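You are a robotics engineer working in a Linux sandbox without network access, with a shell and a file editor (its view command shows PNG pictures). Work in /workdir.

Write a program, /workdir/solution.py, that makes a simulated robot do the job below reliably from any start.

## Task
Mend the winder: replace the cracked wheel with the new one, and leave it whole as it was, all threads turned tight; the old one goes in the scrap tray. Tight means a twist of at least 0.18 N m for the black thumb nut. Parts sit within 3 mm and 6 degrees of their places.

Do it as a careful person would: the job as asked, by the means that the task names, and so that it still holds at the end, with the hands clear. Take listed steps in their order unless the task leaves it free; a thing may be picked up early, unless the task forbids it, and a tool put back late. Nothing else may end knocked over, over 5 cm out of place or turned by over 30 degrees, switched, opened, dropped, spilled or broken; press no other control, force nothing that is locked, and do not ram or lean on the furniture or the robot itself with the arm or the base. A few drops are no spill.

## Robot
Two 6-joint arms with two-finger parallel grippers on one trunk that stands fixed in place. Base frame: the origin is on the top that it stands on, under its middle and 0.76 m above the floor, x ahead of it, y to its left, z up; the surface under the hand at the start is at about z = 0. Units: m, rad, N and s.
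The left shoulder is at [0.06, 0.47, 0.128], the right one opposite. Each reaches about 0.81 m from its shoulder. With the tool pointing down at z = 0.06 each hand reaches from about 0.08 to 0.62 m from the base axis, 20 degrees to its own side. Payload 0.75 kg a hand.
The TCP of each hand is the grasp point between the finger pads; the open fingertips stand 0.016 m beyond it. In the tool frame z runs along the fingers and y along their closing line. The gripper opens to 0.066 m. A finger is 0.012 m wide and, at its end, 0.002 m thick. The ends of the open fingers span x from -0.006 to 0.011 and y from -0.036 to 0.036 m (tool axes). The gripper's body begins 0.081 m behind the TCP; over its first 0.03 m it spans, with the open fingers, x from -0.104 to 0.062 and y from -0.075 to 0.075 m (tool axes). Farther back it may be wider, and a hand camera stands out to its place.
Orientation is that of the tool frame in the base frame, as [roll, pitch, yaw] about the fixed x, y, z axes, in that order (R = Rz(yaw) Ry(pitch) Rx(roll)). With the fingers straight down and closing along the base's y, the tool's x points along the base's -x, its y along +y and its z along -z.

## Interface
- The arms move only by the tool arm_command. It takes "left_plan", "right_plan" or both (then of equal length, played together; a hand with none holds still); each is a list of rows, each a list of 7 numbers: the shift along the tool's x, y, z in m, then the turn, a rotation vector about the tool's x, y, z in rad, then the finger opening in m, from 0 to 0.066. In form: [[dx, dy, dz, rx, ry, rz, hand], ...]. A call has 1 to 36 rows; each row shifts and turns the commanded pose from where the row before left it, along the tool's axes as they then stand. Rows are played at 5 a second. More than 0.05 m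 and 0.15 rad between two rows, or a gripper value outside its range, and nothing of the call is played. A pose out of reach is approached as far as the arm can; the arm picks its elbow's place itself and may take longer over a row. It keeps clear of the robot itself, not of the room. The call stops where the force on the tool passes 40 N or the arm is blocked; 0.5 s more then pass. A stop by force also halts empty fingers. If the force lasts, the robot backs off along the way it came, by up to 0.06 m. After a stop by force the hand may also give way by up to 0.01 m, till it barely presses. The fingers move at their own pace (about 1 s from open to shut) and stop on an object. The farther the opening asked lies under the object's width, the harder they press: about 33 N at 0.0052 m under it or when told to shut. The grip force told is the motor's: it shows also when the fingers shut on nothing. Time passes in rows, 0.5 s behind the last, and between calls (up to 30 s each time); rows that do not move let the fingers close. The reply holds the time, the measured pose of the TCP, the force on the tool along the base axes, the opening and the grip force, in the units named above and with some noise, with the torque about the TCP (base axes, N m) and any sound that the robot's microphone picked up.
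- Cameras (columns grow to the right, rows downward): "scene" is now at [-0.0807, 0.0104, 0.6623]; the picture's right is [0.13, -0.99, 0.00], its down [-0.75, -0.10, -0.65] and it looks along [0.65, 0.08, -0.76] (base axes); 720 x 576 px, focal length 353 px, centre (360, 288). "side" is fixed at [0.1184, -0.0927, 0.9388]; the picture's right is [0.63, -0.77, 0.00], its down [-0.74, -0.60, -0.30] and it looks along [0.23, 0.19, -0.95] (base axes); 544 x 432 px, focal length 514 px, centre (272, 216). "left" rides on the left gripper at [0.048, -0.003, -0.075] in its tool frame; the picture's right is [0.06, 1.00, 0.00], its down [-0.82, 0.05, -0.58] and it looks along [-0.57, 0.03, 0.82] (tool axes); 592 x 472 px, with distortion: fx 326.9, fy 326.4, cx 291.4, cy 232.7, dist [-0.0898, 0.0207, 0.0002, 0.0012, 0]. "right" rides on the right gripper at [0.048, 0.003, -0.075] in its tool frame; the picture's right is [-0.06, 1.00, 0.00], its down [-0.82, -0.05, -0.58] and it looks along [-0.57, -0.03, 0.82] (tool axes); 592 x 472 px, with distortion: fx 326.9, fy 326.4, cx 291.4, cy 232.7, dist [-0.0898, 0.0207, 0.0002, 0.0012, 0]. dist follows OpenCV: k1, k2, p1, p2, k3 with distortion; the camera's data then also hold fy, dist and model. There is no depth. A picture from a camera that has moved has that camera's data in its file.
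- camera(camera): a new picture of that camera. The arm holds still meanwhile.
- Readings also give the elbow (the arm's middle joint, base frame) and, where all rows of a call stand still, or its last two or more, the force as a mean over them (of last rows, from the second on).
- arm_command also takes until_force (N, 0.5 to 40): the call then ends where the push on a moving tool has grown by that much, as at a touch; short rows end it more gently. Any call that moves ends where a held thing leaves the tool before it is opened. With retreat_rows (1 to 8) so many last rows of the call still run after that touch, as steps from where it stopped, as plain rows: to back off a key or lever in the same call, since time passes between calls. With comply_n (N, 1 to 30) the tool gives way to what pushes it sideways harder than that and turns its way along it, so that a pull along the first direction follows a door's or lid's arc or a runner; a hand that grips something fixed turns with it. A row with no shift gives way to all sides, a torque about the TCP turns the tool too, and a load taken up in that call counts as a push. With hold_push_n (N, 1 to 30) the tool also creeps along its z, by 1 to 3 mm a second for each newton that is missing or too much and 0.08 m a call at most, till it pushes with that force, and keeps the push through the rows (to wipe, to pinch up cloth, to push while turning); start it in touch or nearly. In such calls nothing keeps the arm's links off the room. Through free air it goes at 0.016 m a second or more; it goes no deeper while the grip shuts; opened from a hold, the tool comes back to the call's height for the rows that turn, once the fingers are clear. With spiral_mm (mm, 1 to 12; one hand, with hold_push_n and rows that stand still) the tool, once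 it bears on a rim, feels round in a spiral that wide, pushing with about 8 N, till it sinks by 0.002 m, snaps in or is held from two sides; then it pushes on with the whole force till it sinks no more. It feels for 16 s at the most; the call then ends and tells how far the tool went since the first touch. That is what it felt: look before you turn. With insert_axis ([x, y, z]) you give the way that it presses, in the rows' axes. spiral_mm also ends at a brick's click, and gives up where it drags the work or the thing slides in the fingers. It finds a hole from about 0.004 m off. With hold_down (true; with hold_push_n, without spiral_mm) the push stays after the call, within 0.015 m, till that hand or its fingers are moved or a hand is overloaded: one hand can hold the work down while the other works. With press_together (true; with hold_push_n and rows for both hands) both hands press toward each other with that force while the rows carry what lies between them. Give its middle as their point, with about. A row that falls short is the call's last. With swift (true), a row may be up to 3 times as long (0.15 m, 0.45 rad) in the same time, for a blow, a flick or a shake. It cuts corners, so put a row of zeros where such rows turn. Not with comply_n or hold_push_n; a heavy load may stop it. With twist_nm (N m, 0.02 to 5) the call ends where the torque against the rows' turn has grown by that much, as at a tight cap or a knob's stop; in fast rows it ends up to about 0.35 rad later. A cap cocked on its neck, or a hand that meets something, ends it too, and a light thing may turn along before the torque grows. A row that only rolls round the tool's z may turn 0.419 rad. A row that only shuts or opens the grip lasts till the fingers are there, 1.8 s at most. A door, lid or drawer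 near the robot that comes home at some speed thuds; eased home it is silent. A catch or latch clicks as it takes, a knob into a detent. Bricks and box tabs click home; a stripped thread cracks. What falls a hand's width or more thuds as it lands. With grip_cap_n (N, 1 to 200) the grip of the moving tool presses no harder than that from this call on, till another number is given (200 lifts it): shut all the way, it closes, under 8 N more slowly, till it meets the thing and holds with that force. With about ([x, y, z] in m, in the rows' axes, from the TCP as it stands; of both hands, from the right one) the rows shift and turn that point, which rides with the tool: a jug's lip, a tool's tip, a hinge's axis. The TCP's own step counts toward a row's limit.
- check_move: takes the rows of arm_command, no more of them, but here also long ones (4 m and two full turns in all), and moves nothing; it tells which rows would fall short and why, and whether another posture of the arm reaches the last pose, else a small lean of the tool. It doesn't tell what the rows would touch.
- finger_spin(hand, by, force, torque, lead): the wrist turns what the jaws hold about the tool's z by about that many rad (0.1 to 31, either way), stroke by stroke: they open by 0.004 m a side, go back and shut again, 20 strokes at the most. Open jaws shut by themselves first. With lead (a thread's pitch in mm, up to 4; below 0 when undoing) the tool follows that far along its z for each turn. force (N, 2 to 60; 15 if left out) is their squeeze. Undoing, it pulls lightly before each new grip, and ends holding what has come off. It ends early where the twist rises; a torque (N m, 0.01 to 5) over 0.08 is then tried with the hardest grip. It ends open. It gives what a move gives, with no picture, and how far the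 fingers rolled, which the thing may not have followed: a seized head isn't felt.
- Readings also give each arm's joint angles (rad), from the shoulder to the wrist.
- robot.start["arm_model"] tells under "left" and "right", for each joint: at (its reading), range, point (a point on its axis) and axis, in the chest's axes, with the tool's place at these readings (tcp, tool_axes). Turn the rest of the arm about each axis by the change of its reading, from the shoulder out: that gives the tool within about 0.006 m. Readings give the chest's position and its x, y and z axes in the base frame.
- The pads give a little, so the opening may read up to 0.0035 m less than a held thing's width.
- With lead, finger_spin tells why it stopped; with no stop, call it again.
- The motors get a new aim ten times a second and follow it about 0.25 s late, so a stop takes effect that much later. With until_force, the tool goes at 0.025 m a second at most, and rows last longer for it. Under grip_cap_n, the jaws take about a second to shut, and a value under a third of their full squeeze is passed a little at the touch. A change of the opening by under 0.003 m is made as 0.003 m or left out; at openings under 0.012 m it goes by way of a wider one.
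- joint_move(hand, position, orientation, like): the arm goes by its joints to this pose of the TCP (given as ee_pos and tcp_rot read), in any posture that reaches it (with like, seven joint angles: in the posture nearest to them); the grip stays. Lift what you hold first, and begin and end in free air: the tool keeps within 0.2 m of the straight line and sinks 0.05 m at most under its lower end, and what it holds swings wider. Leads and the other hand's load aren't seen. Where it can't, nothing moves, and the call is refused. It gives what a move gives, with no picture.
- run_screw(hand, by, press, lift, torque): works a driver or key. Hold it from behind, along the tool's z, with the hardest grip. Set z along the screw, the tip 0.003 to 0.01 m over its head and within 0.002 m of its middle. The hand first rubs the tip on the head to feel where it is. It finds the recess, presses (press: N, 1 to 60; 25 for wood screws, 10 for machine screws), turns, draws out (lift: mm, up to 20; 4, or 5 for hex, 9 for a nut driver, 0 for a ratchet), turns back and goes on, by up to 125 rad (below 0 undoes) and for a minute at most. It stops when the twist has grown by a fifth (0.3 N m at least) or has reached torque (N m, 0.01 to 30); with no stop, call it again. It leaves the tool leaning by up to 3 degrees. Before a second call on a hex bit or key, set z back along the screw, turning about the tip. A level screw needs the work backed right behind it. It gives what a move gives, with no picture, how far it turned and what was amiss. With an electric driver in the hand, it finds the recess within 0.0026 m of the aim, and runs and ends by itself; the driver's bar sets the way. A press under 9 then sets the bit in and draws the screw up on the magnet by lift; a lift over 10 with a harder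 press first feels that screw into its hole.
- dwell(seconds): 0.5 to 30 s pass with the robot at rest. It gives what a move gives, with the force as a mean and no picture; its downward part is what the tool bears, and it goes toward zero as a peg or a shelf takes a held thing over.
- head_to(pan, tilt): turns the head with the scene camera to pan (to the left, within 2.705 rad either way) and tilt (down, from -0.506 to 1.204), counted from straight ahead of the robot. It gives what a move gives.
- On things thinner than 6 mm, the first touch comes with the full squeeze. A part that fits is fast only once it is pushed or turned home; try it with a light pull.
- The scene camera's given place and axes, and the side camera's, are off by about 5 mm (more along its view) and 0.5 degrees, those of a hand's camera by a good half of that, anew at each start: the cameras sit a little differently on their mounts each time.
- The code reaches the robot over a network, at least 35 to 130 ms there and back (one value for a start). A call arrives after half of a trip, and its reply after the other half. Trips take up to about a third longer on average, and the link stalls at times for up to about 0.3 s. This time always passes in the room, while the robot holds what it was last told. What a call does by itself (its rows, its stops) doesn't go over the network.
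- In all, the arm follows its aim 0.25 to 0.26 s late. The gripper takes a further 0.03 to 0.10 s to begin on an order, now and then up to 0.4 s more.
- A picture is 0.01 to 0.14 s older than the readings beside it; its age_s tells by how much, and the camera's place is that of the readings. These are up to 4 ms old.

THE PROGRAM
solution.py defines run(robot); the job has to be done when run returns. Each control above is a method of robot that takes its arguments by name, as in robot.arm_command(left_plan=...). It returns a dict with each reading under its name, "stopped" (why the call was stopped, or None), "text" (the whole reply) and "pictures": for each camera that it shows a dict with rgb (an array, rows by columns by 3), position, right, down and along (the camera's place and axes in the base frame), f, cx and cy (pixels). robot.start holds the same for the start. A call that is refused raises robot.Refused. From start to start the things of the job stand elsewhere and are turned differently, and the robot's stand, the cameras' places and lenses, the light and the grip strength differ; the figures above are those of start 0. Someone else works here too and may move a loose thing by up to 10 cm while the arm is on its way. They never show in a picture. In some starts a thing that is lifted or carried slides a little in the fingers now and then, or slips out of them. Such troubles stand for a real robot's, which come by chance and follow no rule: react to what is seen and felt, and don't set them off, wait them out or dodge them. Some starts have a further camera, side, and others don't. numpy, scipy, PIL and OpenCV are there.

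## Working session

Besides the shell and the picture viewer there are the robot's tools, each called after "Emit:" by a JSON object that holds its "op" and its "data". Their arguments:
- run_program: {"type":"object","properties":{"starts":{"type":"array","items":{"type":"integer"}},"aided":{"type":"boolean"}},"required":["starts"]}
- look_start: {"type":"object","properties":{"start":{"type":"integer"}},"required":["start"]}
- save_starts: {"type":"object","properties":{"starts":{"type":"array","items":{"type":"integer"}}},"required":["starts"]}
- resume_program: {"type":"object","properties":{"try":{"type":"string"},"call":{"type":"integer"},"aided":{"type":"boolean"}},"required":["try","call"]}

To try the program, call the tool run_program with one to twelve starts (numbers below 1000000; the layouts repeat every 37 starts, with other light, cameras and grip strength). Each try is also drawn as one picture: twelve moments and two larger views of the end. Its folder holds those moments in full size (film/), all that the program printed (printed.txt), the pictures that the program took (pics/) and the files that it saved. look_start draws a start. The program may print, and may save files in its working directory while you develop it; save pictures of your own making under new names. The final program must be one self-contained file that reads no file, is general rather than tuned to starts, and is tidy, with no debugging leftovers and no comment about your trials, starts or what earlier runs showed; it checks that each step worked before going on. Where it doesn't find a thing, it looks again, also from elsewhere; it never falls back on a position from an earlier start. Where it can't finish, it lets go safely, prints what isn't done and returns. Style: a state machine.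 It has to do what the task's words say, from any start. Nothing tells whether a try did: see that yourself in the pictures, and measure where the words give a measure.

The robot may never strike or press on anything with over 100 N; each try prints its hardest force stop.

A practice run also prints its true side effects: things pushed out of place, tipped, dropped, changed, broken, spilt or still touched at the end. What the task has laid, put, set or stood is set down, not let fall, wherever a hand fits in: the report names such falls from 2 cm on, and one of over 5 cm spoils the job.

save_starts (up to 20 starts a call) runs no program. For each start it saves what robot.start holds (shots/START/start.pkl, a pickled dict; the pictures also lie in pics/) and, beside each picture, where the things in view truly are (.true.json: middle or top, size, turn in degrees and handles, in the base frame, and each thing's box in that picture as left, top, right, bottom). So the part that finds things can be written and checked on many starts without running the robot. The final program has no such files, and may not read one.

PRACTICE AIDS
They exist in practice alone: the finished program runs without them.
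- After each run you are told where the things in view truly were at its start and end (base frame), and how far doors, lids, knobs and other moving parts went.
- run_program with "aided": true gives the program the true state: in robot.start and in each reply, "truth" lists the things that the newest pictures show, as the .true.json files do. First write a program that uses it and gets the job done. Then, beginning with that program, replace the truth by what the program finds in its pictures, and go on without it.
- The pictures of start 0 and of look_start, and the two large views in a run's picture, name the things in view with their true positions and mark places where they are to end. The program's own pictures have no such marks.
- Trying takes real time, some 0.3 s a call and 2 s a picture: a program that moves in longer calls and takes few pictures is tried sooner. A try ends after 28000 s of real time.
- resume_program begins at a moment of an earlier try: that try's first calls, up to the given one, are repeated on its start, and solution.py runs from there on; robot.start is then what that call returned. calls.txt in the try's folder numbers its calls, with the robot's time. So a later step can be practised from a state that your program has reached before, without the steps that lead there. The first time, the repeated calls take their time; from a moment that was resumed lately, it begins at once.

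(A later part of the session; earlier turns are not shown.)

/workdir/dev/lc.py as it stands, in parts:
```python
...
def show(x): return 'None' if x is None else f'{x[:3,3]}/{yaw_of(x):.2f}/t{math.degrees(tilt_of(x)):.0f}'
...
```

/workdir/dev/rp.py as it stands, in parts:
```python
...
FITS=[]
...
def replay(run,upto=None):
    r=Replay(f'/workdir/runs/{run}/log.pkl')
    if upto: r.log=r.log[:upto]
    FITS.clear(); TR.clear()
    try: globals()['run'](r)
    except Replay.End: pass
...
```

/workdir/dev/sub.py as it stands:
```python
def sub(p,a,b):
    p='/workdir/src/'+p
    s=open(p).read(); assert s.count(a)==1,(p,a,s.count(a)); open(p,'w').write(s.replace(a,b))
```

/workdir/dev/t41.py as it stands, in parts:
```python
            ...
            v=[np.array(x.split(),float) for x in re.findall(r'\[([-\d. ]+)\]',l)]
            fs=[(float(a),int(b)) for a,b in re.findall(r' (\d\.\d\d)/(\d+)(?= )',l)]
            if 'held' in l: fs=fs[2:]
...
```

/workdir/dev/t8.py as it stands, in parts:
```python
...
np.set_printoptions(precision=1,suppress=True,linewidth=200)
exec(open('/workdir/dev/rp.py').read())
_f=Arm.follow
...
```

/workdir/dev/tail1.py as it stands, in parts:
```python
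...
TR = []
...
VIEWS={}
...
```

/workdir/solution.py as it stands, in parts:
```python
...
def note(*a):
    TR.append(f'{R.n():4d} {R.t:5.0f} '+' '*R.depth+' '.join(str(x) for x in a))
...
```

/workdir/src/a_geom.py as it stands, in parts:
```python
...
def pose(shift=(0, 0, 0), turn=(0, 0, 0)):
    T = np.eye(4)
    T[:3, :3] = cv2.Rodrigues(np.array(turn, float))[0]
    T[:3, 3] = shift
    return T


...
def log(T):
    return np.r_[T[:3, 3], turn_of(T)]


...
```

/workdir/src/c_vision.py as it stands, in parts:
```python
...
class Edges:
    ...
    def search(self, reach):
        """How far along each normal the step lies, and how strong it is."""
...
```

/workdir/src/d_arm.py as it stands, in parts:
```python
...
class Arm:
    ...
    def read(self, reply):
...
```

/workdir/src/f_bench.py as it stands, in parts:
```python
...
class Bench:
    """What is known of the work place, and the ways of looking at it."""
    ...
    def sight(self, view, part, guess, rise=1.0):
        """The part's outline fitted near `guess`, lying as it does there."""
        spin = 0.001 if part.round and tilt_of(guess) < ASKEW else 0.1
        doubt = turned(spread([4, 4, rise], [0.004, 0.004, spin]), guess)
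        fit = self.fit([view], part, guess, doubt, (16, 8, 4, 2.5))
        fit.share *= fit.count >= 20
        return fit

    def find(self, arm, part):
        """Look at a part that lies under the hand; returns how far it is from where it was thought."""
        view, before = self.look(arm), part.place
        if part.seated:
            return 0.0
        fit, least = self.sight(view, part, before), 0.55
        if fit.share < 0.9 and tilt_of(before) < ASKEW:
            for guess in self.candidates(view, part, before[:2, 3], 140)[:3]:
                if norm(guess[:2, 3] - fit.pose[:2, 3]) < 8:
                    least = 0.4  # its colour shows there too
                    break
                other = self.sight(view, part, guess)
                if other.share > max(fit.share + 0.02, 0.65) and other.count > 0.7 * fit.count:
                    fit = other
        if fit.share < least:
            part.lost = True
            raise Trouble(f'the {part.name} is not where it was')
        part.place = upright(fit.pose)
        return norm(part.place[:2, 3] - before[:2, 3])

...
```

View /workdir/dev/a.png

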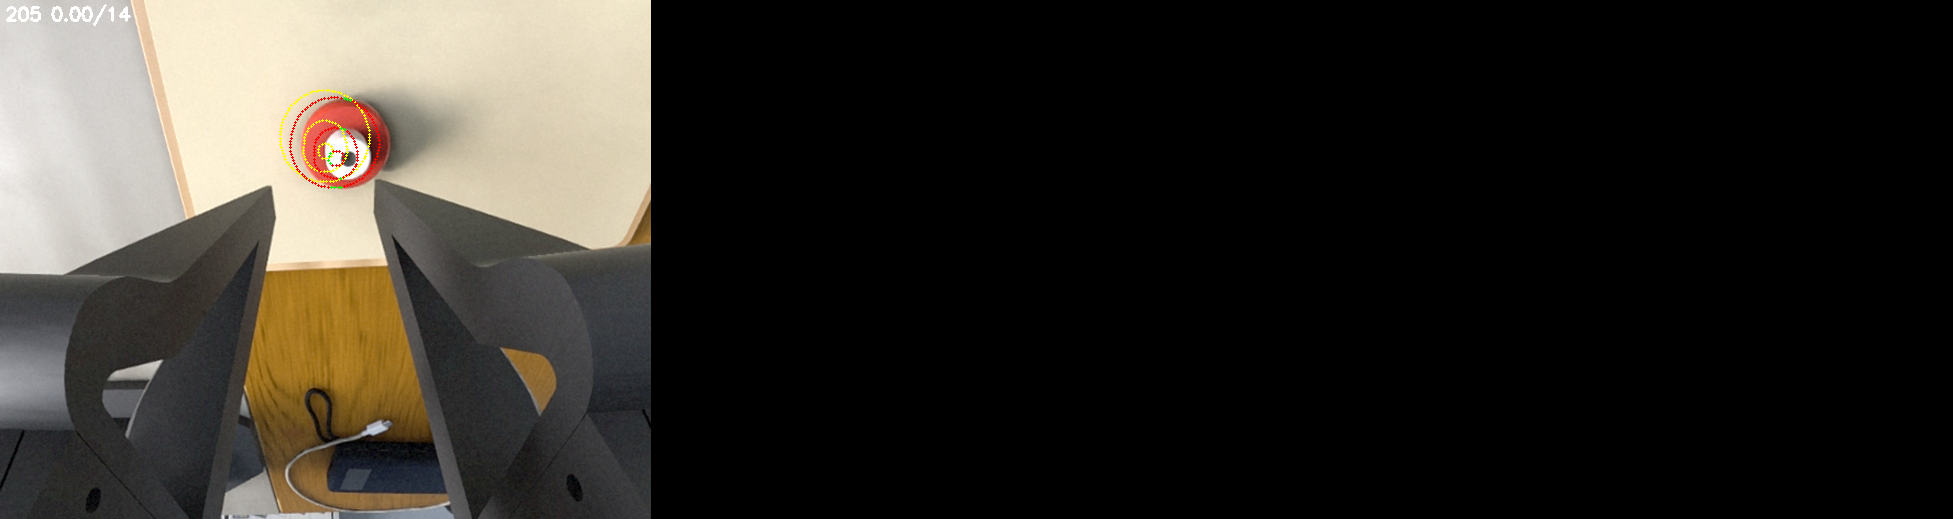

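```bash
cd /workdir; python3 - <<'E'
exec(open('dev/sub.py').read())
sub('f_bench.py','''                if norm(guess[:2, 3] - fit.pose[:2, 3]) < 8:
                    least = 0.4  # its colour shows there too
                    break
                other = self.sight(view, part, guess)
''','''                other = self.sight(view, part, guess)
                if norm(guess[:2, 3] - fit.pose[:2, 3]) < 8:
                    least = 0.4  # its colour shows there too
                    if other.count > 1.2 * fit.count:
                        fit = other
                    break
''')
E
cat > dev/t47.py <<'E'
import sys,glob,re
exec(open('/workdir/dev/rp.py').read())
_find=Bench.find
def one(name):
    out=[]
    def find(s,arm,part):
        n=len(TR); b=part.place
        try: return _find(s,arm,part)
        finally:
            L=[l for l in TR[n:] if 'sight:' in l]
            fs=[re.search(r'(\d\.\d\d)/(\d+)',l).groups() for l in L]
            if len(L)>1 and int(fs[1][1])>1.2*int(fs[0][1]): out.append(f'{name} {R.n()} {part.name} {fs} {show(b)} -> {show(part.place)} lost {part.lost}')
            VIEWS.clear(); FITS.clear(); R.log[:-8]=[(None,None,None)]*max(len(R.log)-8,0)
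    Bench.find=find
    try: replay(name,300)
    except Exception as e: out.append(f'{name} {e!r}')
    return out+[f'{name} replayed {R.n()}']
from multiprocessing import Pool
with Pool(4,maxtasksperchild=1) as p:
    for r in p.imap(one,[x.split('/')[-1] for x in sorted(glob.glob('/workdir/runs/029*'))]): print(*r,sep='\n')
E
cd dev; OMP_NUM_THREADS=1 timeout 560 python3 t47.py | cut -c1-200
```

```text
029_start147 replayed 300
029_start148 replayed 300
029_start149 replayed 300
Setback in fit_wheel: the right arm was stopped: stopped in row 6 (right hand): the held thing left the tool; the commanded pose is now the measured one.
Setback in scrap_wheel: the left arm was stopped: stopped in row 23 (left hand): the held thing left the tool; the commanded pose is now the measured one.
Setback in fit_bridge: the right arm was stopped: stopped in row 16 (right hand): the held thing left the tool; the commanded pose is now the measured one.
029_start150 replayed 300
029_start151 replayed 300
029_start152 replayed 300
029_start153 replayed 300
029_start154 205 new wheel [('0.00', '14'), ('0.99', '143')] [ -20. -182.    9.]/-1.57 -> [ -10.929314   -186.10513163    8.52667807]/-1.57 lost False
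029_start154 replayed 207
029_start155 replayed 300
029_start156 217 bridge [('0.38', '105'), ('0.86', '185'), ('0.39', '86'), ('0.30', '40')] [-87.09205412  -6.63501871   7.79600404]/1.57 -> [-74.84343674  21.91589674   8.42145979]/1.59 lost False
029_start156 replayed 300
029_start157 replayed 300
029_start158 replayed 300
```

```bash
cd /workdir; rm -rf dev/src_v7; cp -r src dev/src_v7; cat src/[a-z]_*.py > solution.py; python3 -c "
s=open('solution.py').read(); exec(s); print(len(s.split('\n')), max(map(len,s.split('\n'))), [w for w in ('open(','pickle','truth','note(','imwrite','.save') if w in s])"; head -24 solution.py; tail -8 solution.py; md5sum solution.py
```

```text
1796 118 []
"""Replace the cracked wheel of the bobbin winder.

The state machine is the class Job at the end. It finds the parts by fitting their outlines to the
pictures, and corrects each arm by what the hand's camera sees of the winder and of the fingers.

Lengths are millimetres. Places are kept in the winder's frame: the origin lies on the table
under the wheel's axle, x runs along the bridge, y toward the crank wheel and z up.
"""
import math
from copy import copy
from itertools import product

import cv2
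import numpy as np
from numpy.linalg import inv, norm
from scipy.linalg import block_diag
from scipy.ndimage import gaussian_filter
from scipy.spatial.transform import Rotation


class Trouble(Exception):
    """A step did not work."""


            z = part.arm.height() - 8
            if part.arm.sink(TIPS, z, press=4) > z + 5:
                break
        self.let_go(part)


def run(robot):
    Job(robot).run()
c05895291b47d8765518f5110a3e8c7a  solution.py
```

Emit:
{"op": "run_program", "data": {"starts": [159,160,161,162,163,164,165,166,167,168,169,170]}}

```text
start 159: the program ran to its end; ended at 998 s after 651 calls; force stops 0; side effects: none; picture: runs/030_start159/film.png
truly, at the start (base frame, m): crank wheel middle [0.315, 0.161, 0.047], turned -90.0 degrees; winder spindle middle [0.315, 0.067, 0.046], turned -90.0 degrees; teal bobbin middle [0.315, 0.067, 0.056], turned -90.0 degrees; teal cotton reel middle [0.315, 0.012, 0.046], turned -90.0 degrees; new wheel middle [0.295, -0.085, 0.022], turned -90.0 degrees; steel bridge middle [0.315, 0.1, 0.056], turned -90.0 degrees; black thumb nut middle [0.274, 0.1, 0.067], turned -90.0 degrees; black thumb nut middle [0.356, 0.1, 0.067], turned -90.0 degrees; cracked wheel middle [0.315, 0.1, 0.039], turned -90.0 degrees; scrap tray top [0.32, 0.295, 0.013], turned -90.0 degrees; bobbin winder middle [0.315, 0.1, 0.042], turned -90.0 degrees; beige work board middle [0.34, 0.1, 0.012], turned -90.0 degrees; scrap tray middle [0.32, 0.295, 0.02], turned -90.0 degrees; leaflet middle [0.662, 0.035, 0.133], turned -83.0 degrees; bottle cap middle [0.659, 0.455, 0.185], turned -78.0 degrees; wrist strap middle [0.276, -0.33, 0.002]
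truly, at the end (base frame, m): crank wheel middle [0.315, 0.161, 0.047], turned -90.0 degrees; winder spindle middle [0.315, 0.068, 0.046], turned -90.0 degrees; teal bobbin middle [0.315, 0.068, 0.056], turned -90.0 degrees; teal cotton reel middle [0.315, 0.013, 0.046], turned -90.0 degrees; new wheel middle [0.315, 0.101, 0.039], turned -68.0 degrees; steel bridge middle [0.316, 0.1, 0.056], turned -90.0 degrees; black thumb nut middle [0.274, 0.101, 0.067], turned 90.0 degrees; black thumb nut middle [0.356, 0.1, 0.067], turned -147.0 degrees; cracked wheel middle [0.317, 0.297, 0.026], turned 47.0 degrees; scrap tray top [0.32, 0.295, 0.013], turned -90.0 degrees; wrist strap middle [0.276, -0.33, 0.002]; scrap tray middle [0.32, 0.295, 0.02], turned -90.0 degrees; charging cable plug middle [0.325, -0.348, 0.003], turned -54.0 degrees; power bank middle [0.361, -0.415, 0.012], turned -101.0 degrees; charging cable middle [0.465, -0.409, 0.014]; bobbin winder middle [0.315, 0.101, 0.042], turned -90.0 degrees
The far nut is tight, at about 0.26 N m.
The near nut is tight, at about 0.28 N m.
The winder is mended and the cracked wheel lies in the scrap tray.

start 160: the program ran to its end; ended at 963 s after 648 calls; force stops 0; side effects: none; picture: runs/030_start160/film.png
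truly, at the start (base frame, m): crank wheel middle [0.265, 0.061, 0.047], turned -90.0 degrees; winder spindle middle [0.265, -0.033, 0.046], turned -90.0 degrees; teal bobbin middle [0.265, -0.033, 0.056], turned -90.0 degrees; teal cotton reel middle [0.265, -0.088, 0.046], turned -90.0 degrees; new wheel middle [0.245, -0.185, 0.022], turned -90.0 degrees; steel bridge middle [0.265, 0.0, 0.056], turned -90.0 degrees; black thumb nut middle [0.224, 0.0, 0.067], turned -90.0 degrees; black thumb nut middle [0.306, 0.0, 0.067], turned -90.0 degrees; cracked wheel middle [0.265, 0.0, 0.039], turned -90.0 degrees; scrap tray top [0.27, 0.195, 0.013], turned -90.0 degrees; scrap tray middle [0.27, 0.195, 0.02], turned -90.0 degrees; bobbin winder middle [0.265, 0.0, 0.042], turned -90.0 degrees; beige work board middle [0.29, 0.0, 0.012], turned -90.0 degrees; leaflet middle [0.604, -0.065, 0.133], turned -81.0 degrees; crumpled tissue middle [0.568, 0.271, 0.008], its own corners [[0.56, 0.295, 0.0], [0.55, 0.259, 0.0], [0.576, 0.251, 0.0], [0.591, 0.287, 0.0]], 56% lying open; bottle cap middle [0.609, 0.355, 0.185], turned -78.0 degrees
truly, at the end (base frame, m): crank wheel middle [0.266, 0.062, 0.047], turned -90.0 degrees; winder spindle middle [0.265, -0.032, 0.046], turned -90.0 degrees; teal bobbin middle [0.265, -0.032, 0.056], turned -90.0 degrees; teal cotton reel middle [0.265, -0.087, 0.046], turned -90.0 degrees; new wheel middle [0.265, 0.001, 0.039], turned 68.0 degrees; steel bridge middle [0.265, 0.001, 0.056], turned -90.0 degrees; black thumb nut middle [0.224, 0.001, 0.067], turned 43.0 degrees; black thumb nut middle [0.306, 0.001, 0.067], turned -132.0 degrees; cracked wheel middle [0.27, 0.195, 0.026], turned 45.0 degrees; scrap tray top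 [0.27, 0.195, 0.013], turned -90.0 degrees; wrist strap middle [0.226, -0.43, 0.002]; charging cable plug middle [0.275, -0.448, 0.003], turned -54.0 degrees; scrap tray middle [0.27, 0.195, 0.02], turned -90.0 degrees; handwritten list middle [0.344, 0.477, 0.0], its own corners [[0.217, 0.491, 0.0], [0.288, 0.362, 0.0], [0.472, 0.462, 0.0], [0.401, 0.592, 0.0]], 100% lying open; power bank middle [0.311, -0.515, 0.012], turned -101.0 degrees; charging cable middle [0.415, -0.509, 0.014]
truly, parts that move: blue door tag turns from -35 (shut) to 35 (open) degrees: -0 at the start, -0 to -0 on the way, -0 at the end
The far nut is tight, at about 0.31 N m.
The near nut is tight, at about 0.25 N m.
The winder is mended and the cracked wheel lies in the scrap tray.

start 161: the program ran to its end; ended at 949 s after 645 calls; force stops 0; side effects: none; picture: runs/030_start161/film.png
truly, at the start (base frame, m): crank wheel middle [0.315, 0.161, 0.047], turned -90.0 degrees; winder spindle middle [0.315, 0.067, 0.046], turned -90.0 degrees; teal bobbin middle [0.315, 0.067, 0.056], turned -90.0 degrees; teal cotton reel middle [0.315, 0.012, 0.046], turned -90.0 degrees; new wheel middle [0.295, -0.085, 0.022], turned -90.0 degrees; steel bridge middle [0.315, 0.1, 0.056], turned -90.0 degrees; black thumb nut middle [0.274, 0.1, 0.067], turned -90.0 degrees; black thumb nut middle [0.356, 0.1, 0.067], turned -90.0 degrees; cracked wheel middle [0.315, 0.1, 0.039], turned -90.0 degrees; scrap tray top [0.32, 0.295, 0.013], turned -90.0 degrees; scrap tray middle [0.32, 0.295, 0.02], turned -90.0 degrees; bobbin winder middle [0.315, 0.1, 0.042], turned -90.0 degrees; beige work board middle [0.34, 0.1, 0.012], turned -90.0 degrees; sewing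 thread middle [0.263, -0.117, 0.0]; leaflet middle [0.612, 0.031, 0.133], turned -89.0 degrees; crumpled tissue middle [0.618, 0.371, 0.008], its own corners [[0.61, 0.395, 0.0], [0.6, 0.359, 0.0], [0.626, 0.351, 0.0], [0.641, 0.387, 0.0]], 56% lying open
truly, at the end (base frame, m): crank wheel middle [0.315, 0.162, 0.047], turned -90.0 degrees; winder spindle middle [0.315, 0.068, 0.046], turned -90.0 degrees; teal bobbin middle [0.315, 0.068, 0.056], turned -90.0 degrees; teal cotton reel middle [0.314, 0.013, 0.046], turned -90.0 degrees; new wheel middle [0.315, 0.101, 0.039], turned -90.0 degrees; steel bridge middle [0.315, 0.102, 0.056], turned -90.0 degrees; black thumb nut middle [0.274, 0.101, 0.067], turned 54.0 degrees; black thumb nut middle [0.356, 0.101, 0.067], turned -141.0 degrees; cracked wheel middle [0.315, 0.295, 0.026], turned 45.0 degrees; scrap tray top [0.32, 0.295, 0.013], turned -90.0 degrees; wrist strap middle [0.276, -0.33, 0.002]; scrap tray middle [0.32, 0.295, 0.02], turned -90.0 degrees; charging cable plug middle [0.325, -0.348, 0.003], turned -54.0 degrees; power bank middle [0.361, -0.415, 0.012], turned -101.0 degrees; sewing thread middle [0.263, -0.117, 0.0]; charging cable middle [0.465, -0.409, 0.014]
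The far nut is tight, at about 0.32 N m.
The near nut is tight, at about 0.30 N m.
The winder is mended and the cracked wheel lies in the scrap tray.

start 162: the program ran to its end; ended at 877 s after 601 calls; force stops 0; side effects: none; picture: runs/030_start162/film.png
truly, at the start (base frame, m): crank wheel middle [0.315, 0.061, 0.047], turned -90.0 degrees; winder spindle middle [0.315, -0.033, 0.046], turned -90.0 degrees; teal bobbin middle [0.315, -0.033, 0.056], turned -90.0 degrees; teal cotton reel middle [0.315, -0.088, 0.046], turned -90.0 degrees; new wheel middle [0.295, -0.185, 0.022], turned -90.0 degrees; steel bridge middle [0.315, 0.0, 0.056], turned -90.0 degrees; black thumb nut middle [0.274, 0.0, 0.067], turned -90.0 degrees; black thumb nut middle [0.356, 0.0, 0.067], turned -90.0 degrees; cracked wheel middle [0.315, 0.0, 0.039], turned -90.0 degrees; scrap tray top [0.32, 0.195, 0.013], turned -90.0 degrees; scrap tray middle [0.32, 0.195, 0.02], turned -90.0 degrees; bobbin winder middle [0.315, 0.0, 0.042], turned -90.0 degrees; beige work board middle [0.34, 0.0, 0.012], turned -90.0 degrees; crumpled tissue middle [0.618, 0.271, 0.008], its own corners [[0.61, 0.295, 0.0], [0.6, 0.259, 0.0], [0.626, 0.251, 0.0], [0.641, 0.287, 0.0]], 56% lying open; leaflet middle [0.683, -0.05, 0.133], turned -89.0 degrees; bottle cap middle [0.659, 0.355, 0.185], turned -78.0 degrees
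truly, at the end (base frame, m): crank wheel middle [0.314, 0.062, 0.047], turned -90.0 degrees; winder spindle middle [0.314, -0.032, 0.046], turned -90.0 degrees; teal bobbin middle [0.314, -0.032, 0.056], turned -90.0 degrees; teal cotton reel middle [0.314, -0.087, 0.046], turned -90.0 degrees; new wheel middle [0.314, 0.001, 0.039], turned 67.0 degrees; steel bridge middle [0.315, 0.002, 0.056], turned -90.0 degrees; black thumb nut middle [0.273, 0.001, 0.067], turned 82.0 degrees; black thumb nut middle [0.355, 0.001, 0.067], turned 164.0 degrees; cracked wheel middle [0.32, 0.195, 0.026], turned 45.0 degrees; scrap tray top [0.32, 0.195, 0.013], turned -90.0 degrees; wrist strap middle [0.276, -0.43, 0.002]; charging cable plug middle [0.325, -0.448, 0.003], turned -54.0 degrees; scrap tray middle [0.32, 0.195, 0.02], turned -90.0 degrees; power bank middle [0.361, -0.515, 0.012], turned -101.0 degrees; handwritten list middle [0.394, 0.477, 0.0], its own corners [[0.267, 0.491, 0.0], [0.338, 0.362, 0.0], [0.522, 0.462, 0.0], [0.451, 0.592, 0.0]], 100% lying open; charging cable middle [0.465, -0.509, 0.014]
truly, parts that move: blue door tag turns from -35 (shut) to 35 (open) degrees: -0 at the start, -0 to -0 on the way, -0 at the end
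The far nut is tight, at about 0.35 N m.
The near nut is tight, at about 0.34 N m.
The winder is mended and the cracked wheel lies in the scrap tray.

start 163: the program ran to its end; ended at 900 s after 614 calls; force stops 0; side effects: none; picture: runs/030_start163/film.png
truly, at the start (base frame, m): crank wheel middle [0.315, 0.061, 0.047], turned -90.0 degrees; winder spindle middle [0.315, -0.033, 0.046], turned -90.0 degrees; teal bobbin middle [0.315, -0.033, 0.056], turned -90.0 degrees; teal cotton reel middle [0.315, -0.088, 0.046], turned -90.0 degrees; new wheel middle [0.295, -0.185, 0.022], turned -90.0 degrees; steel bridge middle [0.315, 0.0, 0.056], turned -90.0 degrees; black thumb nut middle [0.274, 0.0, 0.067], turned -90.0 degrees; black thumb nut middle [0.356, 0.0, 0.067], turned -90.0 degrees; cracked wheel middle [0.315, 0.0, 0.039], turned -90.0 degrees; scrap tray top [0.32, 0.195, 0.013], turned -90.0 degrees; scrap tray middle [0.32, 0.195, 0.02], turned -90.0 degrees; bobbin winder middle [0.315, 0.0, 0.042], turned -90.0 degrees; beige work board middle [0.34, 0.0, 0.012], turned -90.0 degrees; leaflet middle [0.662, -0.064, 0.133], turned -82.0 degrees; bottle cap middle [0.659, 0.355, 0.185], turned -78.0 degrees; crumpled tissue middle [0.618, 0.271, 0.008], its own corners [[0.61, 0.295, 0.0], [0.6, 0.259, 0.0], [0.626, 0.251, 0.0], [0.641, 0.287, 0.0]], 56% lying open
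truly, at the end (base frame, m): crank wheel middle [0.315, 0.061, 0.047], turned -90.0 degrees; winder spindle middle [0.316, -0.033, 0.046], turned -90.0 degrees; teal bobbin middle [0.316, -0.033, 0.056], turned -90.0 degrees; teal cotton reel middle [0.316, -0.088, 0.046], turned -90.0 degrees; new wheel middle [0.315, 0.0, 0.039], turned 67.0 degrees; steel bridge middle [0.315, 0.0, 0.056], turned -90.0 degrees; black thumb nut middle [0.274, 0.0, 0.067], turned 4.0 degrees; black thumb nut middle [0.356, 0.0, 0.067], turned -132.0 degrees; cracked wheel middle [0.318, 0.195, 0.026], turned 45.0 degrees; scrap tray top [0.32, 0.195, 0.013], turned -90.0 degrees; wrist strap middle [0.276, -0.43, 0.002]; charging cable plug middle [0.325, -0.448, 0.003], turned -54.0 degrees; scrap tray middle [0.32, 0.195, 0.02], turned -90.0 degrees; power bank middle [0.361, -0.515, 0.012], turned -101.0 degrees; handwritten list middle [0.394, 0.477, 0.0], its own corners [[0.267, 0.491, 0.0], [0.338, 0.362, 0.0], [0.522, 0.462, 0.0], [0.451, 0.592, 0.0]], 100% lying open; charging cable middle [0.465, -0.509, 0.014]
truly, parts that move: blue door tag turns from -35 (shut) to 35 (open) degrees: -0 at the start, -0 to -0 on the way, -0 at the end
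The far nut is tight, at about 0.29 N m.
The near nut is tight, at about 0.25 N m.
The winder is mended and the cracked wheel lies in the scrap tray.

start 164: the program ran to its end; ended at 899 s after 623 calls; force stops 0; side effects: none; picture: runs/030_start164/film.png
truly, at the start (base frame, m): crank wheel middle [0.315, 0.061, 0.047], turned -90.0 degrees; winder spindle middle [0.315, -0.033, 0.046], turned -90.0 degrees; teal bobbin middle [0.315, -0.033, 0.056], turned -90.0 degrees; teal cotton reel middle [0.315, -0.088, 0.046], turned -90.0 degrees; new wheel middle [0.295, -0.185, 0.022], turned -90.0 degrees; steel bridge middle [0.315, 0.0, 0.056], turned -90.0 degrees; black thumb nut middle [0.274, 0.0, 0.067], turned -90.0 degrees; black thumb nut middle [0.356, 0.0, 0.067], turned -90.0 degrees; cracked wheel middle [0.315, 0.0, 0.039], turned -90.0 degrees; scrap tray top [0.32, 0.195, 0.013], turned -90.0 degrees; scrap tray middle [0.32, 0.195, 0.02], turned -90.0 degrees; bobbin winder middle [0.315, 0.0, 0.042], turned -90.0 degrees; beige work board middle [0.34, 0.0, 0.012], turned -90.0 degrees; leaflet middle [0.632, -0.062, 0.133], turned -99.0 degrees; wrist strap middle [0.276, -0.43, 0.002]; charging cable plug middle [0.325, -0.448, 0.003], turned -54.0 degrees
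truly, at the end (base frame, m): crank wheel middle [0.315, 0.061, 0.047], turned -89.0 degrees; winder spindle middle [0.316, -0.032, 0.046], turned -89.0 degrees; teal bobbin middle [0.316, -0.032, 0.056], turned -89.0 degrees; teal cotton reel middle [0.316, -0.087, 0.046], turned -89.0 degrees; new wheel middle [0.316, 0.001, 0.039], turned 68.0 degrees; steel bridge middle [0.316, 0.0, 0.056], turned -90.0 degrees; black thumb nut middle [0.274, 0.0, 0.067], turned 59.0 degrees; black thumb nut middle [0.356, 0.001, 0.067], turned -178.0 degrees; cracked wheel middle [0.317, 0.196, 0.026], turned 45.0 degrees; scrap tray top [0.319, 0.195, 0.013], turned -90.0 degrees; wrist strap middle [0.276, -0.43, 0.002]; charging cable plug middle [0.325, -0.448, 0.003], turned -54.0 degrees; scrap tray middle [0.319, 0.195, 0.02], turned -90.0 degrees; power bank middle [0.361, -0.515, 0.012], turned -101.0 degrees; handwritten list middle [0.394, 0.477, 0.0], its own corners [[0.267, 0.491, 0.0], [0.338, 0.362, 0.0], [0.522, 0.462, 0.0], [0.451, 0.592, 0.0]], 100% lying open; charging cable middle [0.465, -0.509, 0.014]
truly, parts that move: blue door tag turns from -35 (shut) to 35 (open) degrees: -0 at the start, -0 to -0 on the way, -0 at the end
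The far nut is tight, at about 0.32 N m.
The near nut is tight, at about 0.37 N m.
The winder is mended and the cracked wheel lies in the scrap tray.

start 165: the program ran to its end; ended at 957 s after 632 calls; force stops 0; side effects: none; picture: runs/030_start165/film.png
truly, at the start (base frame, m): crank wheel middle [0.315, 0.061, 0.047], turned -90.0 degrees; winder spindle middle [0.315, -0.033, 0.046], turned -90.0 degrees; teal bobbin middle [0.315, -0.033, 0.056], turned -90.0 degrees; teal cotton reel middle [0.315, -0.088, 0.046], turned -90.0 degrees; new wheel middle [0.295, -0.185, 0.022], turned -90.0 degrees; steel bridge middle [0.315, 0.0, 0.056], turned -90.0 degrees; black thumb nut middle [0.274, 0.0, 0.067], turned -90.0 degrees; black thumb nut middle [0.356, 0.0, 0.067], turned -90.0 degrees; cracked wheel middle [0.315, 0.0, 0.039], turned -90.0 degrees; scrap tray top [0.32, 0.195, 0.013], turned -90.0 degrees; bobbin winder middle [0.315, 0.0, 0.042], turned -90.0 degrees; beige work board middle [0.34, 0.0, 0.012], turned -90.0 degrees; scrap tray middle [0.32, 0.195, 0.02], turned -90.0 degrees; leaflet middle [0.622, -0.098, 0.133], turned -91.0 degrees; wrist strap middle [0.276, -0.43, 0.002]; charging cable plug middle [0.325, -0.448, 0.003], turned -54.0 degrees
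truly, at the end (base frame, m): crank wheel middle [0.315, 0.061, 0.047], turned -90.0 degrees; winder spindle middle [0.315, -0.032, 0.046], turned -90.0 degrees; teal bobbin middle [0.315, -0.032, 0.056], turned -90.0 degrees; teal cotton reel middle [0.316, -0.088, 0.046], turned -90.0 degrees; new wheel middle [0.315, 0.0, 0.039], turned 67.0 degrees; steel bridge middle [0.315, 0.001, 0.056], turned -89.0 degrees; black thumb nut middle [0.274, 0.0, 0.067], turned 39.0 degrees; black thumb nut middle [0.356, 0.001, 0.067], turned 166.0 degrees; cracked wheel middle [0.318, 0.195, 0.026], turned 45.0 degrees; scrap tray top [0.32, 0.195, 0.013], turned -90.0 degrees; wrist strap middle [0.276, -0.43, 0.002]; charging cable plug middle [0.325, -0.448, 0.003], turned -54.0 degrees; scrap tray middle [0.32, 0.195, 0.02], turned -90.0 degrees; power bank middle [0.361, -0.515, 0.012], turned -101.0 degrees; handwritten list middle [0.394, 0.477, 0.0], its own corners [[0.267, 0.491, 0.0], [0.338, 0.362, 0.0], [0.522, 0.462, 0.0], [0.451, 0.592, 0.0]], 100% lying open; charging cable middle [0.465, -0.509, 0.014]
truly, parts that move: blue door tag turns from -35 (shut) to 35 (open) degrees: -0 at the start, -0 to -0 on the way, -0 at the end
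The far nut is tight, at about 0.32 N m.
The near nut is tight, at about 0.33 N m.
The winder is mended and the cracked wheel lies in the scrap tray.

start 166: the program ran to its end; ended at 943 s after 651 calls; force stops 0; side effects: none; picture: runs/030_start166/film.png
truly, at the start (base frame, m): crank wheel middle [0.315, 0.061, 0.047], turned -90.0 degrees; winder spindle middle [0.315, -0.033, 0.046], turned -90.0 degrees; teal bobbin middle [0.315, -0.033, 0.056], turned -90.0 degrees; teal cotton reel middle [0.315, -0.088, 0.046], turned -90.0 degrees; new wheel middle [0.295, -0.185, 0.022], turned -90.0 degrees; steel bridge middle [0.315, 0.0, 0.056], turned -90.0 degrees; black thumb nut middle [0.274, 0.0, 0.067], turned -90.0 degrees; black thumb nut middle [0.356, 0.0, 0.067], turned -90.0 degrees; cracked wheel middle [0.315, 0.0, 0.039], turned -90.0 degrees; scrap tray top [0.32, 0.195, 0.013], turned -90.0 degrees; scrap tray middle [0.32, 0.195, 0.02], turned -90.0 degrees; bobbin winder middle [0.315, 0.0, 0.042], turned -90.0 degrees; beige work board middle [0.34, 0.0, 0.012], turned -90.0 degrees; bottle cap middle [0.659, 0.355, 0.185], turned -78.0 degrees; crumpled tissue middle [0.618, 0.271, 0.008], its own corners [[0.61, 0.295, 0.0], [0.6, 0.259, 0.0], [0.626, 0.251, 0.0], [0.641, 0.287, 0.0]], 56% lying open; leaflet middle [0.6, -0.037, 0.133], turned -91.0 degrees
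truly, at the end (base frame, m): crank wheel middle [0.315, 0.062, 0.047], turned -91.0 degrees; winder spindle middle [0.314, -0.031, 0.046], turned -91.0 degrees; teal bobbin middle [0.314, -0.031, 0.056], turned -91.0 degrees; teal cotton reel middle [0.313, -0.086, 0.046], turned -91.0 degrees; new wheel middle [0.314, 0.001, 0.039], turned 66.0 degrees; steel bridge middle [0.315, 0.002, 0.056], turned -91.0 degrees; black thumb nut middle [0.273, 0.002, 0.067], turned 40.0 degrees; black thumb nut middle [0.355, 0.001, 0.067], turned -119.0 degrees; cracked wheel middle [0.317, 0.196, 0.026], turned 45.0 degrees; scrap tray top [0.32, 0.195, 0.013], turned -90.0 degrees; wrist strap middle [0.276, -0.43, 0.002]; charging cable plug middle [0.325, -0.448, 0.003], turned -54.0 degrees; scrap tray middle [0.32, 0.195, 0.02], turned -90.0 degrees; power bank middle [0.361, -0.515, 0.012], turned -101.0 degrees; handwritten list middle [0.394, 0.477, 0.0], its own corners [[0.267, 0.491, 0.0], [0.338, 0.362, 0.0], [0.522, 0.462, 0.0], [0.451, 0.592, 0.0]], 100% lying open; charging cable middle [0.465, -0.509, 0.014]
truly, parts that move: blue door tag turns from -35 (shut) to 35 (open) degrees: -0 at the start, -0 to -0 on the way, -0 at the end
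The far nut is tight, at about 0.39 N m.
The near nut is tight, at about 0.32 N m.
The winder is mended and the cracked wheel lies in the scrap tray.

start 167: the program ran to its end; ended at 888 s after 619 calls; force stops 0; side effects: none; picture: runs/030_start167/film.png
truly, at the start (base frame, m): crank wheel middle [0.315, 0.061, 0.047], turned -90.0 degrees; winder spindle middle [0.315, -0.033, 0.046], turned -90.0 degrees; teal bobbin middle [0.315, -0.033, 0.056], turned -90.0 degrees; teal cotton reel middle [0.315, -0.088, 0.046], turned -90.0 degrees; new wheel middle [0.295, -0.185, 0.022], turned -90.0 degrees; steel bridge middle [0.315, 0.0, 0.056], turned -90.0 degrees; black thumb nut middle [0.274, 0.0, 0.067], turned -90.0 degrees; black thumb nut middle [0.356, 0.0, 0.067], turned -90.0 degrees; cracked wheel middle [0.315, 0.0, 0.039], turned -90.0 degrees; scrap tray top [0.32, 0.195, 0.013], turned -90.0 degrees; scrap tray middle [0.32, 0.195, 0.02], turned -90.0 degrees; bobbin winder middle [0.315, 0.0, 0.042], turned -90.0 degrees; sewing thread middle [0.263, -0.217, 0.0]; beige work board middle [0.34, 0.0, 0.012], turned -90.0 degrees; leaflet middle [0.616, -0.036, 0.133], turned -94.0 degrees; wrist strap middle [0.276, -0.43, 0.002]
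truly, at the end (base frame, m): crank wheel middle [0.316, 0.061, 0.047], turned -90.0 degrees; winder spindle middle [0.315, -0.033, 0.046], turned -90.0 degrees; teal bobbin middle [0.315, -0.033, 0.056], turned -90.0 degrees; teal cotton reel middle [0.315, -0.088, 0.046], turned -90.0 degrees; new wheel middle [0.316, 0.0, 0.039], turned 67.0 degrees; steel bridge middle [0.315, 0.001, 0.056], turned -90.0 degrees; black thumb nut middle [0.274, 0.0, 0.067], turned 55.0 degrees; black thumb nut middle [0.356, 0.0, 0.067], turned 169.0 degrees; cracked wheel middle [0.318, 0.194, 0.026], turned 45.0 degrees; scrap tray top [0.32, 0.195, 0.013], turned -90.0 degrees; wrist strap middle [0.276, -0.43, 0.002]; charging cable plug middle [0.325, -0.448, 0.003], turned -54.0 degrees; sewing thread middle [0.263, -0.217, 0.0]; scrap tray middle [0.32, 0.195, 0.02], turned -90.0 degrees; power bank middle [0.361, -0.515, 0.012], turned -101.0 degrees; handwritten list middle [0.394, 0.477, 0.0], its own corners [[0.267, 0.491, 0.0], [0.338, 0.362, 0.0], [0.522, 0.462, 0.0], [0.451, 0.592, 0.0]], 100% lying open
truly, parts that move: blue door tag turns from -35 (shut) to 35 (open) degrees: -0 at the start, -0 to -0 on the way, -0 at the end
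The far nut is tight, at about 0.29 N m.
The near nut is tight, at about 0.32 N m.
The winder is mended and the cracked wheel lies in the scrap tray.

start 168: the program ran to its end; ended at 877 s after 601 calls; force stops 0; side effects: none; picture: runs/030_start168/film.png
truly, at the start (base frame, m): crank wheel middle [0.315, 0.061, 0.047], turned -90.0 degrees; winder spindle middle [0.315, -0.033, 0.046], turned -90.0 degrees; teal bobbin middle [0.315, -0.033, 0.056], turned -90.0 degrees; teal cotton reel middle [0.315, -0.088, 0.046], turned -90.0 degrees; new wheel middle [0.295, -0.185, 0.022], turned -90.0 degrees; steel bridge middle [0.315, 0.0, 0.056], turned -90.0 degrees; black thumb nut middle [0.274, 0.0, 0.067], turned -90.0 degrees; black thumb nut middle [0.356, 0.0, 0.067], turned -90.0 degrees; cracked wheel middle [0.315, 0.0, 0.039], turned -90.0 degrees; scrap tray top [0.32, 0.195, 0.013], turned -90.0 degrees; scrap tray middle [0.32, 0.195, 0.02], turned -90.0 degrees; bobbin winder middle [0.315, 0.0, 0.042], turned -90.0 degrees; beige work board middle [0.34, 0.0, 0.012], turned -90.0 degrees; wrist strap middle [0.276, -0.43, 0.002]; charging cable plug middle [0.325, -0.448, 0.003], turned -54.0 degrees; leaflet middle [0.657, -0.079, 0.133], turned -83.0 degrees
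truly, at the end (base frame, m): crank wheel middle [0.314, 0.063, 0.047], turned -90.0 degrees; winder spindle middle [0.314, -0.031, 0.046], turned -90.0 degrees; teal bobbin middle [0.314, -0.031, 0.056], turned -90.0 degrees; teal cotton reel middle [0.314, -0.086, 0.046], turned -90.0 degrees; new wheel middle [0.314, 0.002, 0.039], turned 67.0 degrees; steel bridge middle [0.314, 0.002, 0.056], turned -90.0 degrees; black thumb nut middle [0.273, 0.002, 0.067], turned 30.0 degrees; black thumb nut middle [0.355, 0.002, 0.067], turned -137.0 degrees; cracked wheel middle [0.318, 0.195, 0.026], turned 47.0 degrees; scrap tray top [0.32, 0.195, 0.013], turned -90.0 degrees; wrist strap middle [0.276, -0.43, 0.002]; charging cable plug middle [0.325, -0.448, 0.003], turned -54.0 degrees; scrap tray middle [0.32, 0.195, 0.02], turned -90.0 degrees; power bank middle [0.361, -0.515, 0.012], turned -101.0 degrees; handwritten list middle [0.394, 0.477, 0.0], its own corners [[0.267, 0.491, 0.0], [0.338, 0.362, 0.0], [0.522, 0.462, 0.0], [0.451, 0.592, 0.0]], 100% lying open; charging cable middle [0.465, -0.509, 0.014]
truly, parts that move: blue door tag turns from -35 (shut) to 35 (open) degrees: -0 at the start, -0 to -0 on the way, -0 at the end
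The far nut is tight, at about 0.34 N m.
The near nut is tight, at about 0.32 N m.
The winder is mended and the cracked wheel lies in the scrap tray.

start 169: the program ran to its end; ended at 904 s after 617 calls; force stops 0; side effects: none; picture: runs/030_start169/film.png
truly, at the start (base frame, m): crank wheel middle [0.315, 0.061, 0.047], turned -90.0 degrees; winder spindle middle [0.315, -0.033, 0.046], turned -90.0 degrees; teal bobbin middle [0.315, -0.033, 0.056], turned -90.0 degrees; teal cotton reel middle [0.315, -0.088, 0.046], turned -90.0 degrees; new wheel middle [0.295, -0.185, 0.022], turned -90.0 degrees; steel bridge middle [0.315, 0.0, 0.056], turned -90.0 degrees; black thumb nut middle [0.274, 0.0, 0.067], turned -90.0 degrees; black thumb nut middle [0.356, 0.0, 0.067], turned -90.0 degrees; cracked wheel middle [0.315, 0.0, 0.039], turned -90.0 degrees; scrap tray top [0.32, 0.195, 0.013], turned -90.0 degrees; scrap tray middle [0.32, 0.195, 0.02], turned -90.0 degrees; bobbin winder middle [0.315, 0.0, 0.042], turned -90.0 degrees; beige work board middle [0.34, 0.0, 0.012], turned -90.0 degrees; leaflet middle [0.642, -0.106, 0.133], turned -95.0 degrees; crumpled tissue middle [0.618, 0.271, 0.008], its own corners [[0.61, 0.295, 0.0], [0.6, 0.259, 0.0], [0.626, 0.251, 0.0], [0.641, 0.287, 0.0]], 56% lying open; wrist strap middle [0.276, -0.43, 0.002]
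truly, at the end (base frame, m): crank wheel middle [0.315, 0.061, 0.047], turned -90.0 degrees; winder spindle middle [0.315, -0.032, 0.046], turned -90.0 degrees; teal bobbin middle [0.315, -0.032, 0.056], turned -90.0 degrees; teal cotton reel middle [0.316, -0.087, 0.046], turned -90.0 degrees; new wheel middle [0.315, 0.0, 0.039], turned 67.0 degrees; steel bridge middle [0.316, 0.001, 0.056], turned -90.0 degrees; black thumb nut middle [0.274, 0.0, 0.067], turned 48.0 degrees; black thumb nut middle [0.356, 0.001, 0.067], turned 171.0 degrees; cracked wheel middle [0.317, 0.196, 0.026], turned 46.0 degrees; scrap tray top [0.32, 0.195, 0.013], turned -90.0 degrees; wrist strap middle [0.276, -0.43, 0.002]; charging cable plug middle [0.325, -0.448, 0.003], turned -54.0 degrees; scrap tray middle [0.32, 0.195, 0.02], turned -90.0 degrees; power bank middle [0.361, -0.515, 0.012], turned -101.0 degrees; handwritten list middle [0.394, 0.477, 0.0], its own corners [[0.267, 0.491, 0.0], [0.338, 0.362, 0.0], [0.522, 0.462, 0.0], [0.451, 0.592, 0.0]], 100% lying open; charging cable middle [0.465, -0.509, 0.014]
The far nut is tight, at about 0.31 N m.
The near nut is tight, at about 0.34 N m.
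The winder is mended and the cracked wheel lies in the scrap tray.

start 170: the program ran to its end; ended at 938 s after 639 calls; force stops 0; side effects: none; picture: runs/030_start170/film.png
truly, at the start (base frame, m): crank wheel middle [0.315, 0.061, 0.047], turned -90.0 degrees; winder spindle middle [0.315, -0.033, 0.046], turned -90.0 degrees; teal bobbin middle [0.315, -0.033, 0.056], turned -90.0 degrees; teal cotton reel middle [0.315, -0.088, 0.046], turned -90.0 degrees; new wheel middle [0.295, -0.185, 0.022], turned -90.0 degrees; steel bridge middle [0.315, 0.0, 0.056], turned -90.0 degrees; black thumb nut middle [0.274, 0.0, 0.067], turned -90.0 degrees; black thumb nut middle [0.356, 0.0, 0.067], turned -90.0 degrees; cracked wheel middle [0.315, 0.0, 0.039], turned -90.0 degrees; scrap tray top [0.32, 0.195, 0.013], turned -90.0 degrees; scrap tray middle [0.32, 0.195, 0.02], turned -90.0 degrees; bobbin winder middle [0.315, 0.0, 0.042], turned -90.0 degrees; beige work board middle [0.34, 0.0, 0.012], turned -90.0 degrees; leaflet middle [0.627, -0.09, 0.133], turned -91.0 degrees; wrist strap middle [0.276, -0.43, 0.002]; charging cable plug middle [0.325, -0.448, 0.003], turned -54.0 degrees
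truly, at the end (base frame, m): crank wheel middle [0.316, 0.061, 0.047], turned -90.0 degrees; winder spindle middle [0.315, -0.033, 0.046], turned -90.0 degrees; teal bobbin middle [0.315, -0.033, 0.056], turned -90.0 degrees; teal cotton reel middle [0.315, -0.088, 0.046], turned -90.0 degrees; new wheel middle [0.316, 0.0, 0.039], turned 67.0 degrees; steel bridge middle [0.315, 0.001, 0.056], turned -90.0 degrees; black thumb nut middle [0.274, 0.0, 0.067], turned -10.0 degrees; black thumb nut middle [0.356, 0.0, 0.067], turned 120.0 degrees; cracked wheel middle [0.316, 0.196, 0.026], turned 45.0 degrees; scrap tray top [0.32, 0.195, 0.013], turned -90.0 degrees; wrist strap middle [0.276, -0.43, 0.002]; charging cable plug middle [0.325, -0.448, 0.003], turned -54.0 degrees; scrap tray middle [0.32, 0.195, 0.02], turned -90.0 degrees; power bank middle [0.361, -0.515, 0.012], turned -101.0 degrees; handwritten list middle [0.394, 0.477, 0.0], its own corners [[0.267, 0.491, 0.0], [0.338, 0.362, 0.0], [0.522, 0.462, 0.0], [0.451, 0.592, 0.0]], 100% lying open; charging cable middle [0.465, -0.509, 0.014]
Setback in fit_bridge: the right arm was stopped: stopped in row 14 (right hand): the held thing left the tool; the commanded pose is now the measured one.
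The far nut is tight, at about 0.30 N m.
The near nut is tight, at about 0.34 N m.
The winder is mended and the cracked wheel lies in the scrap tray.
```

View /workdir/runs/030_start170/film.png

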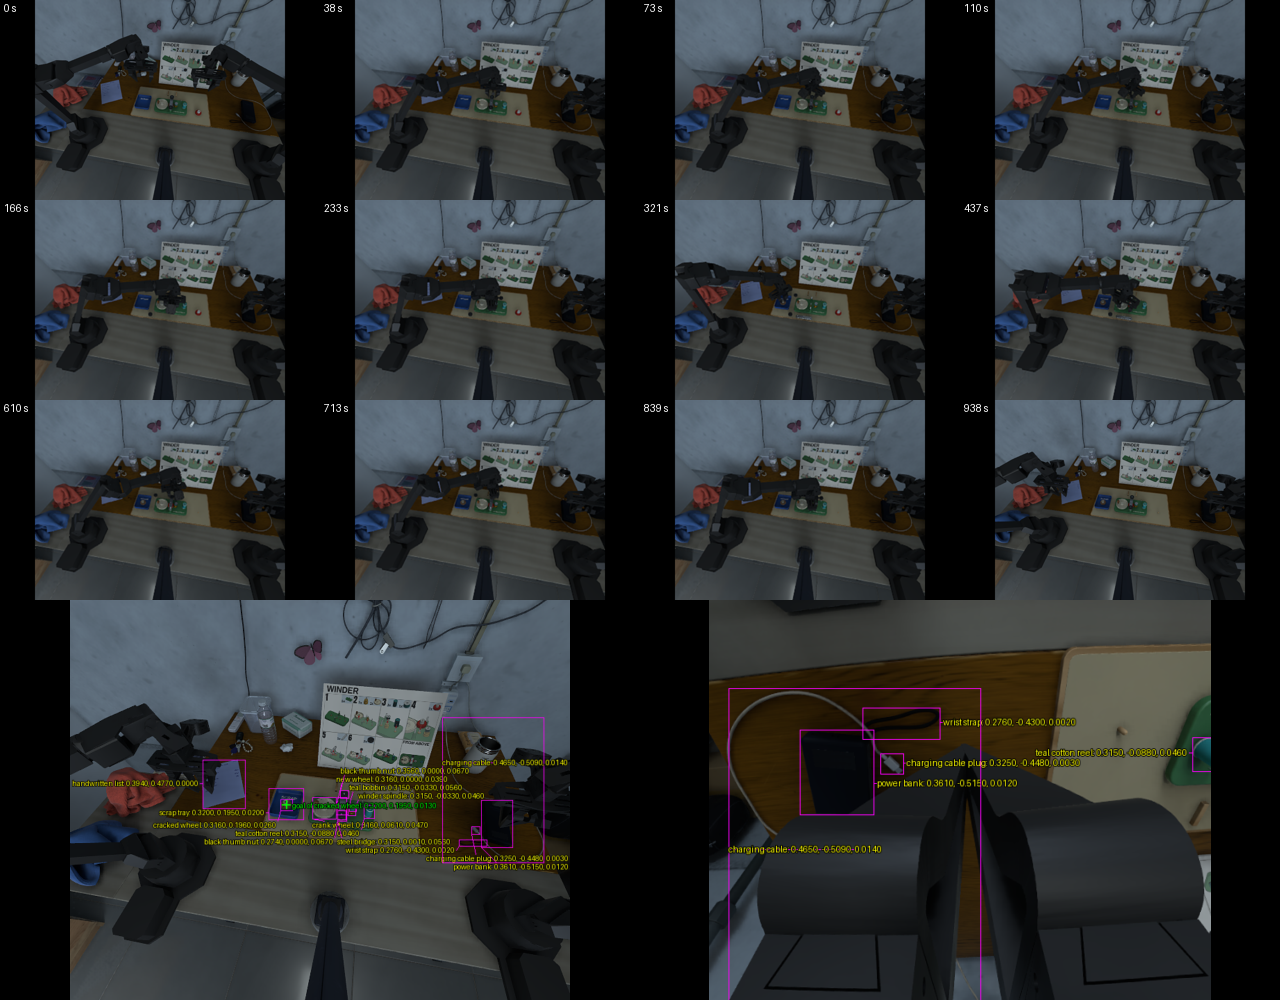

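```bash
cd /workdir; md5sum solution.py runs/030_start170/solution.py; ls runs/030_start170 runs/030_start170/film | head -40; grep -il "crack\b\|thud" runs/030_*/calls.txt runs/030_*/printed.txt; grep -h "Setback" runs/030_*/printed.txt; grep -ho "about [0-9.]* N" runs/030_*/printed.txt | sort | sed -n '1p;$p'
```

```text
c05895291b47d8765518f5110a3e8c7a  solution.py
c05895291b47d8765518f5110a3e8c7a  runs/030_start170/solution.py
runs/030_start170:
calls.txt
film
film.png
pics
printed.txt
solution.py

runs/030_start170/film:
00_0s.png
01_38s.png
02_73s.png
03_110s.png
04_166s.png
05_233s.png
06_321s.png
07_437s.png
08_610s.png
09_713s.png
10_839s.png
11_938s.png
Setback in fit_bridge: the right arm was stopped: stopped in row 14 (right hand): the held thing left the tool; the commanded pose is now the measured one.
about 0.25 N
about 0.39 N
```

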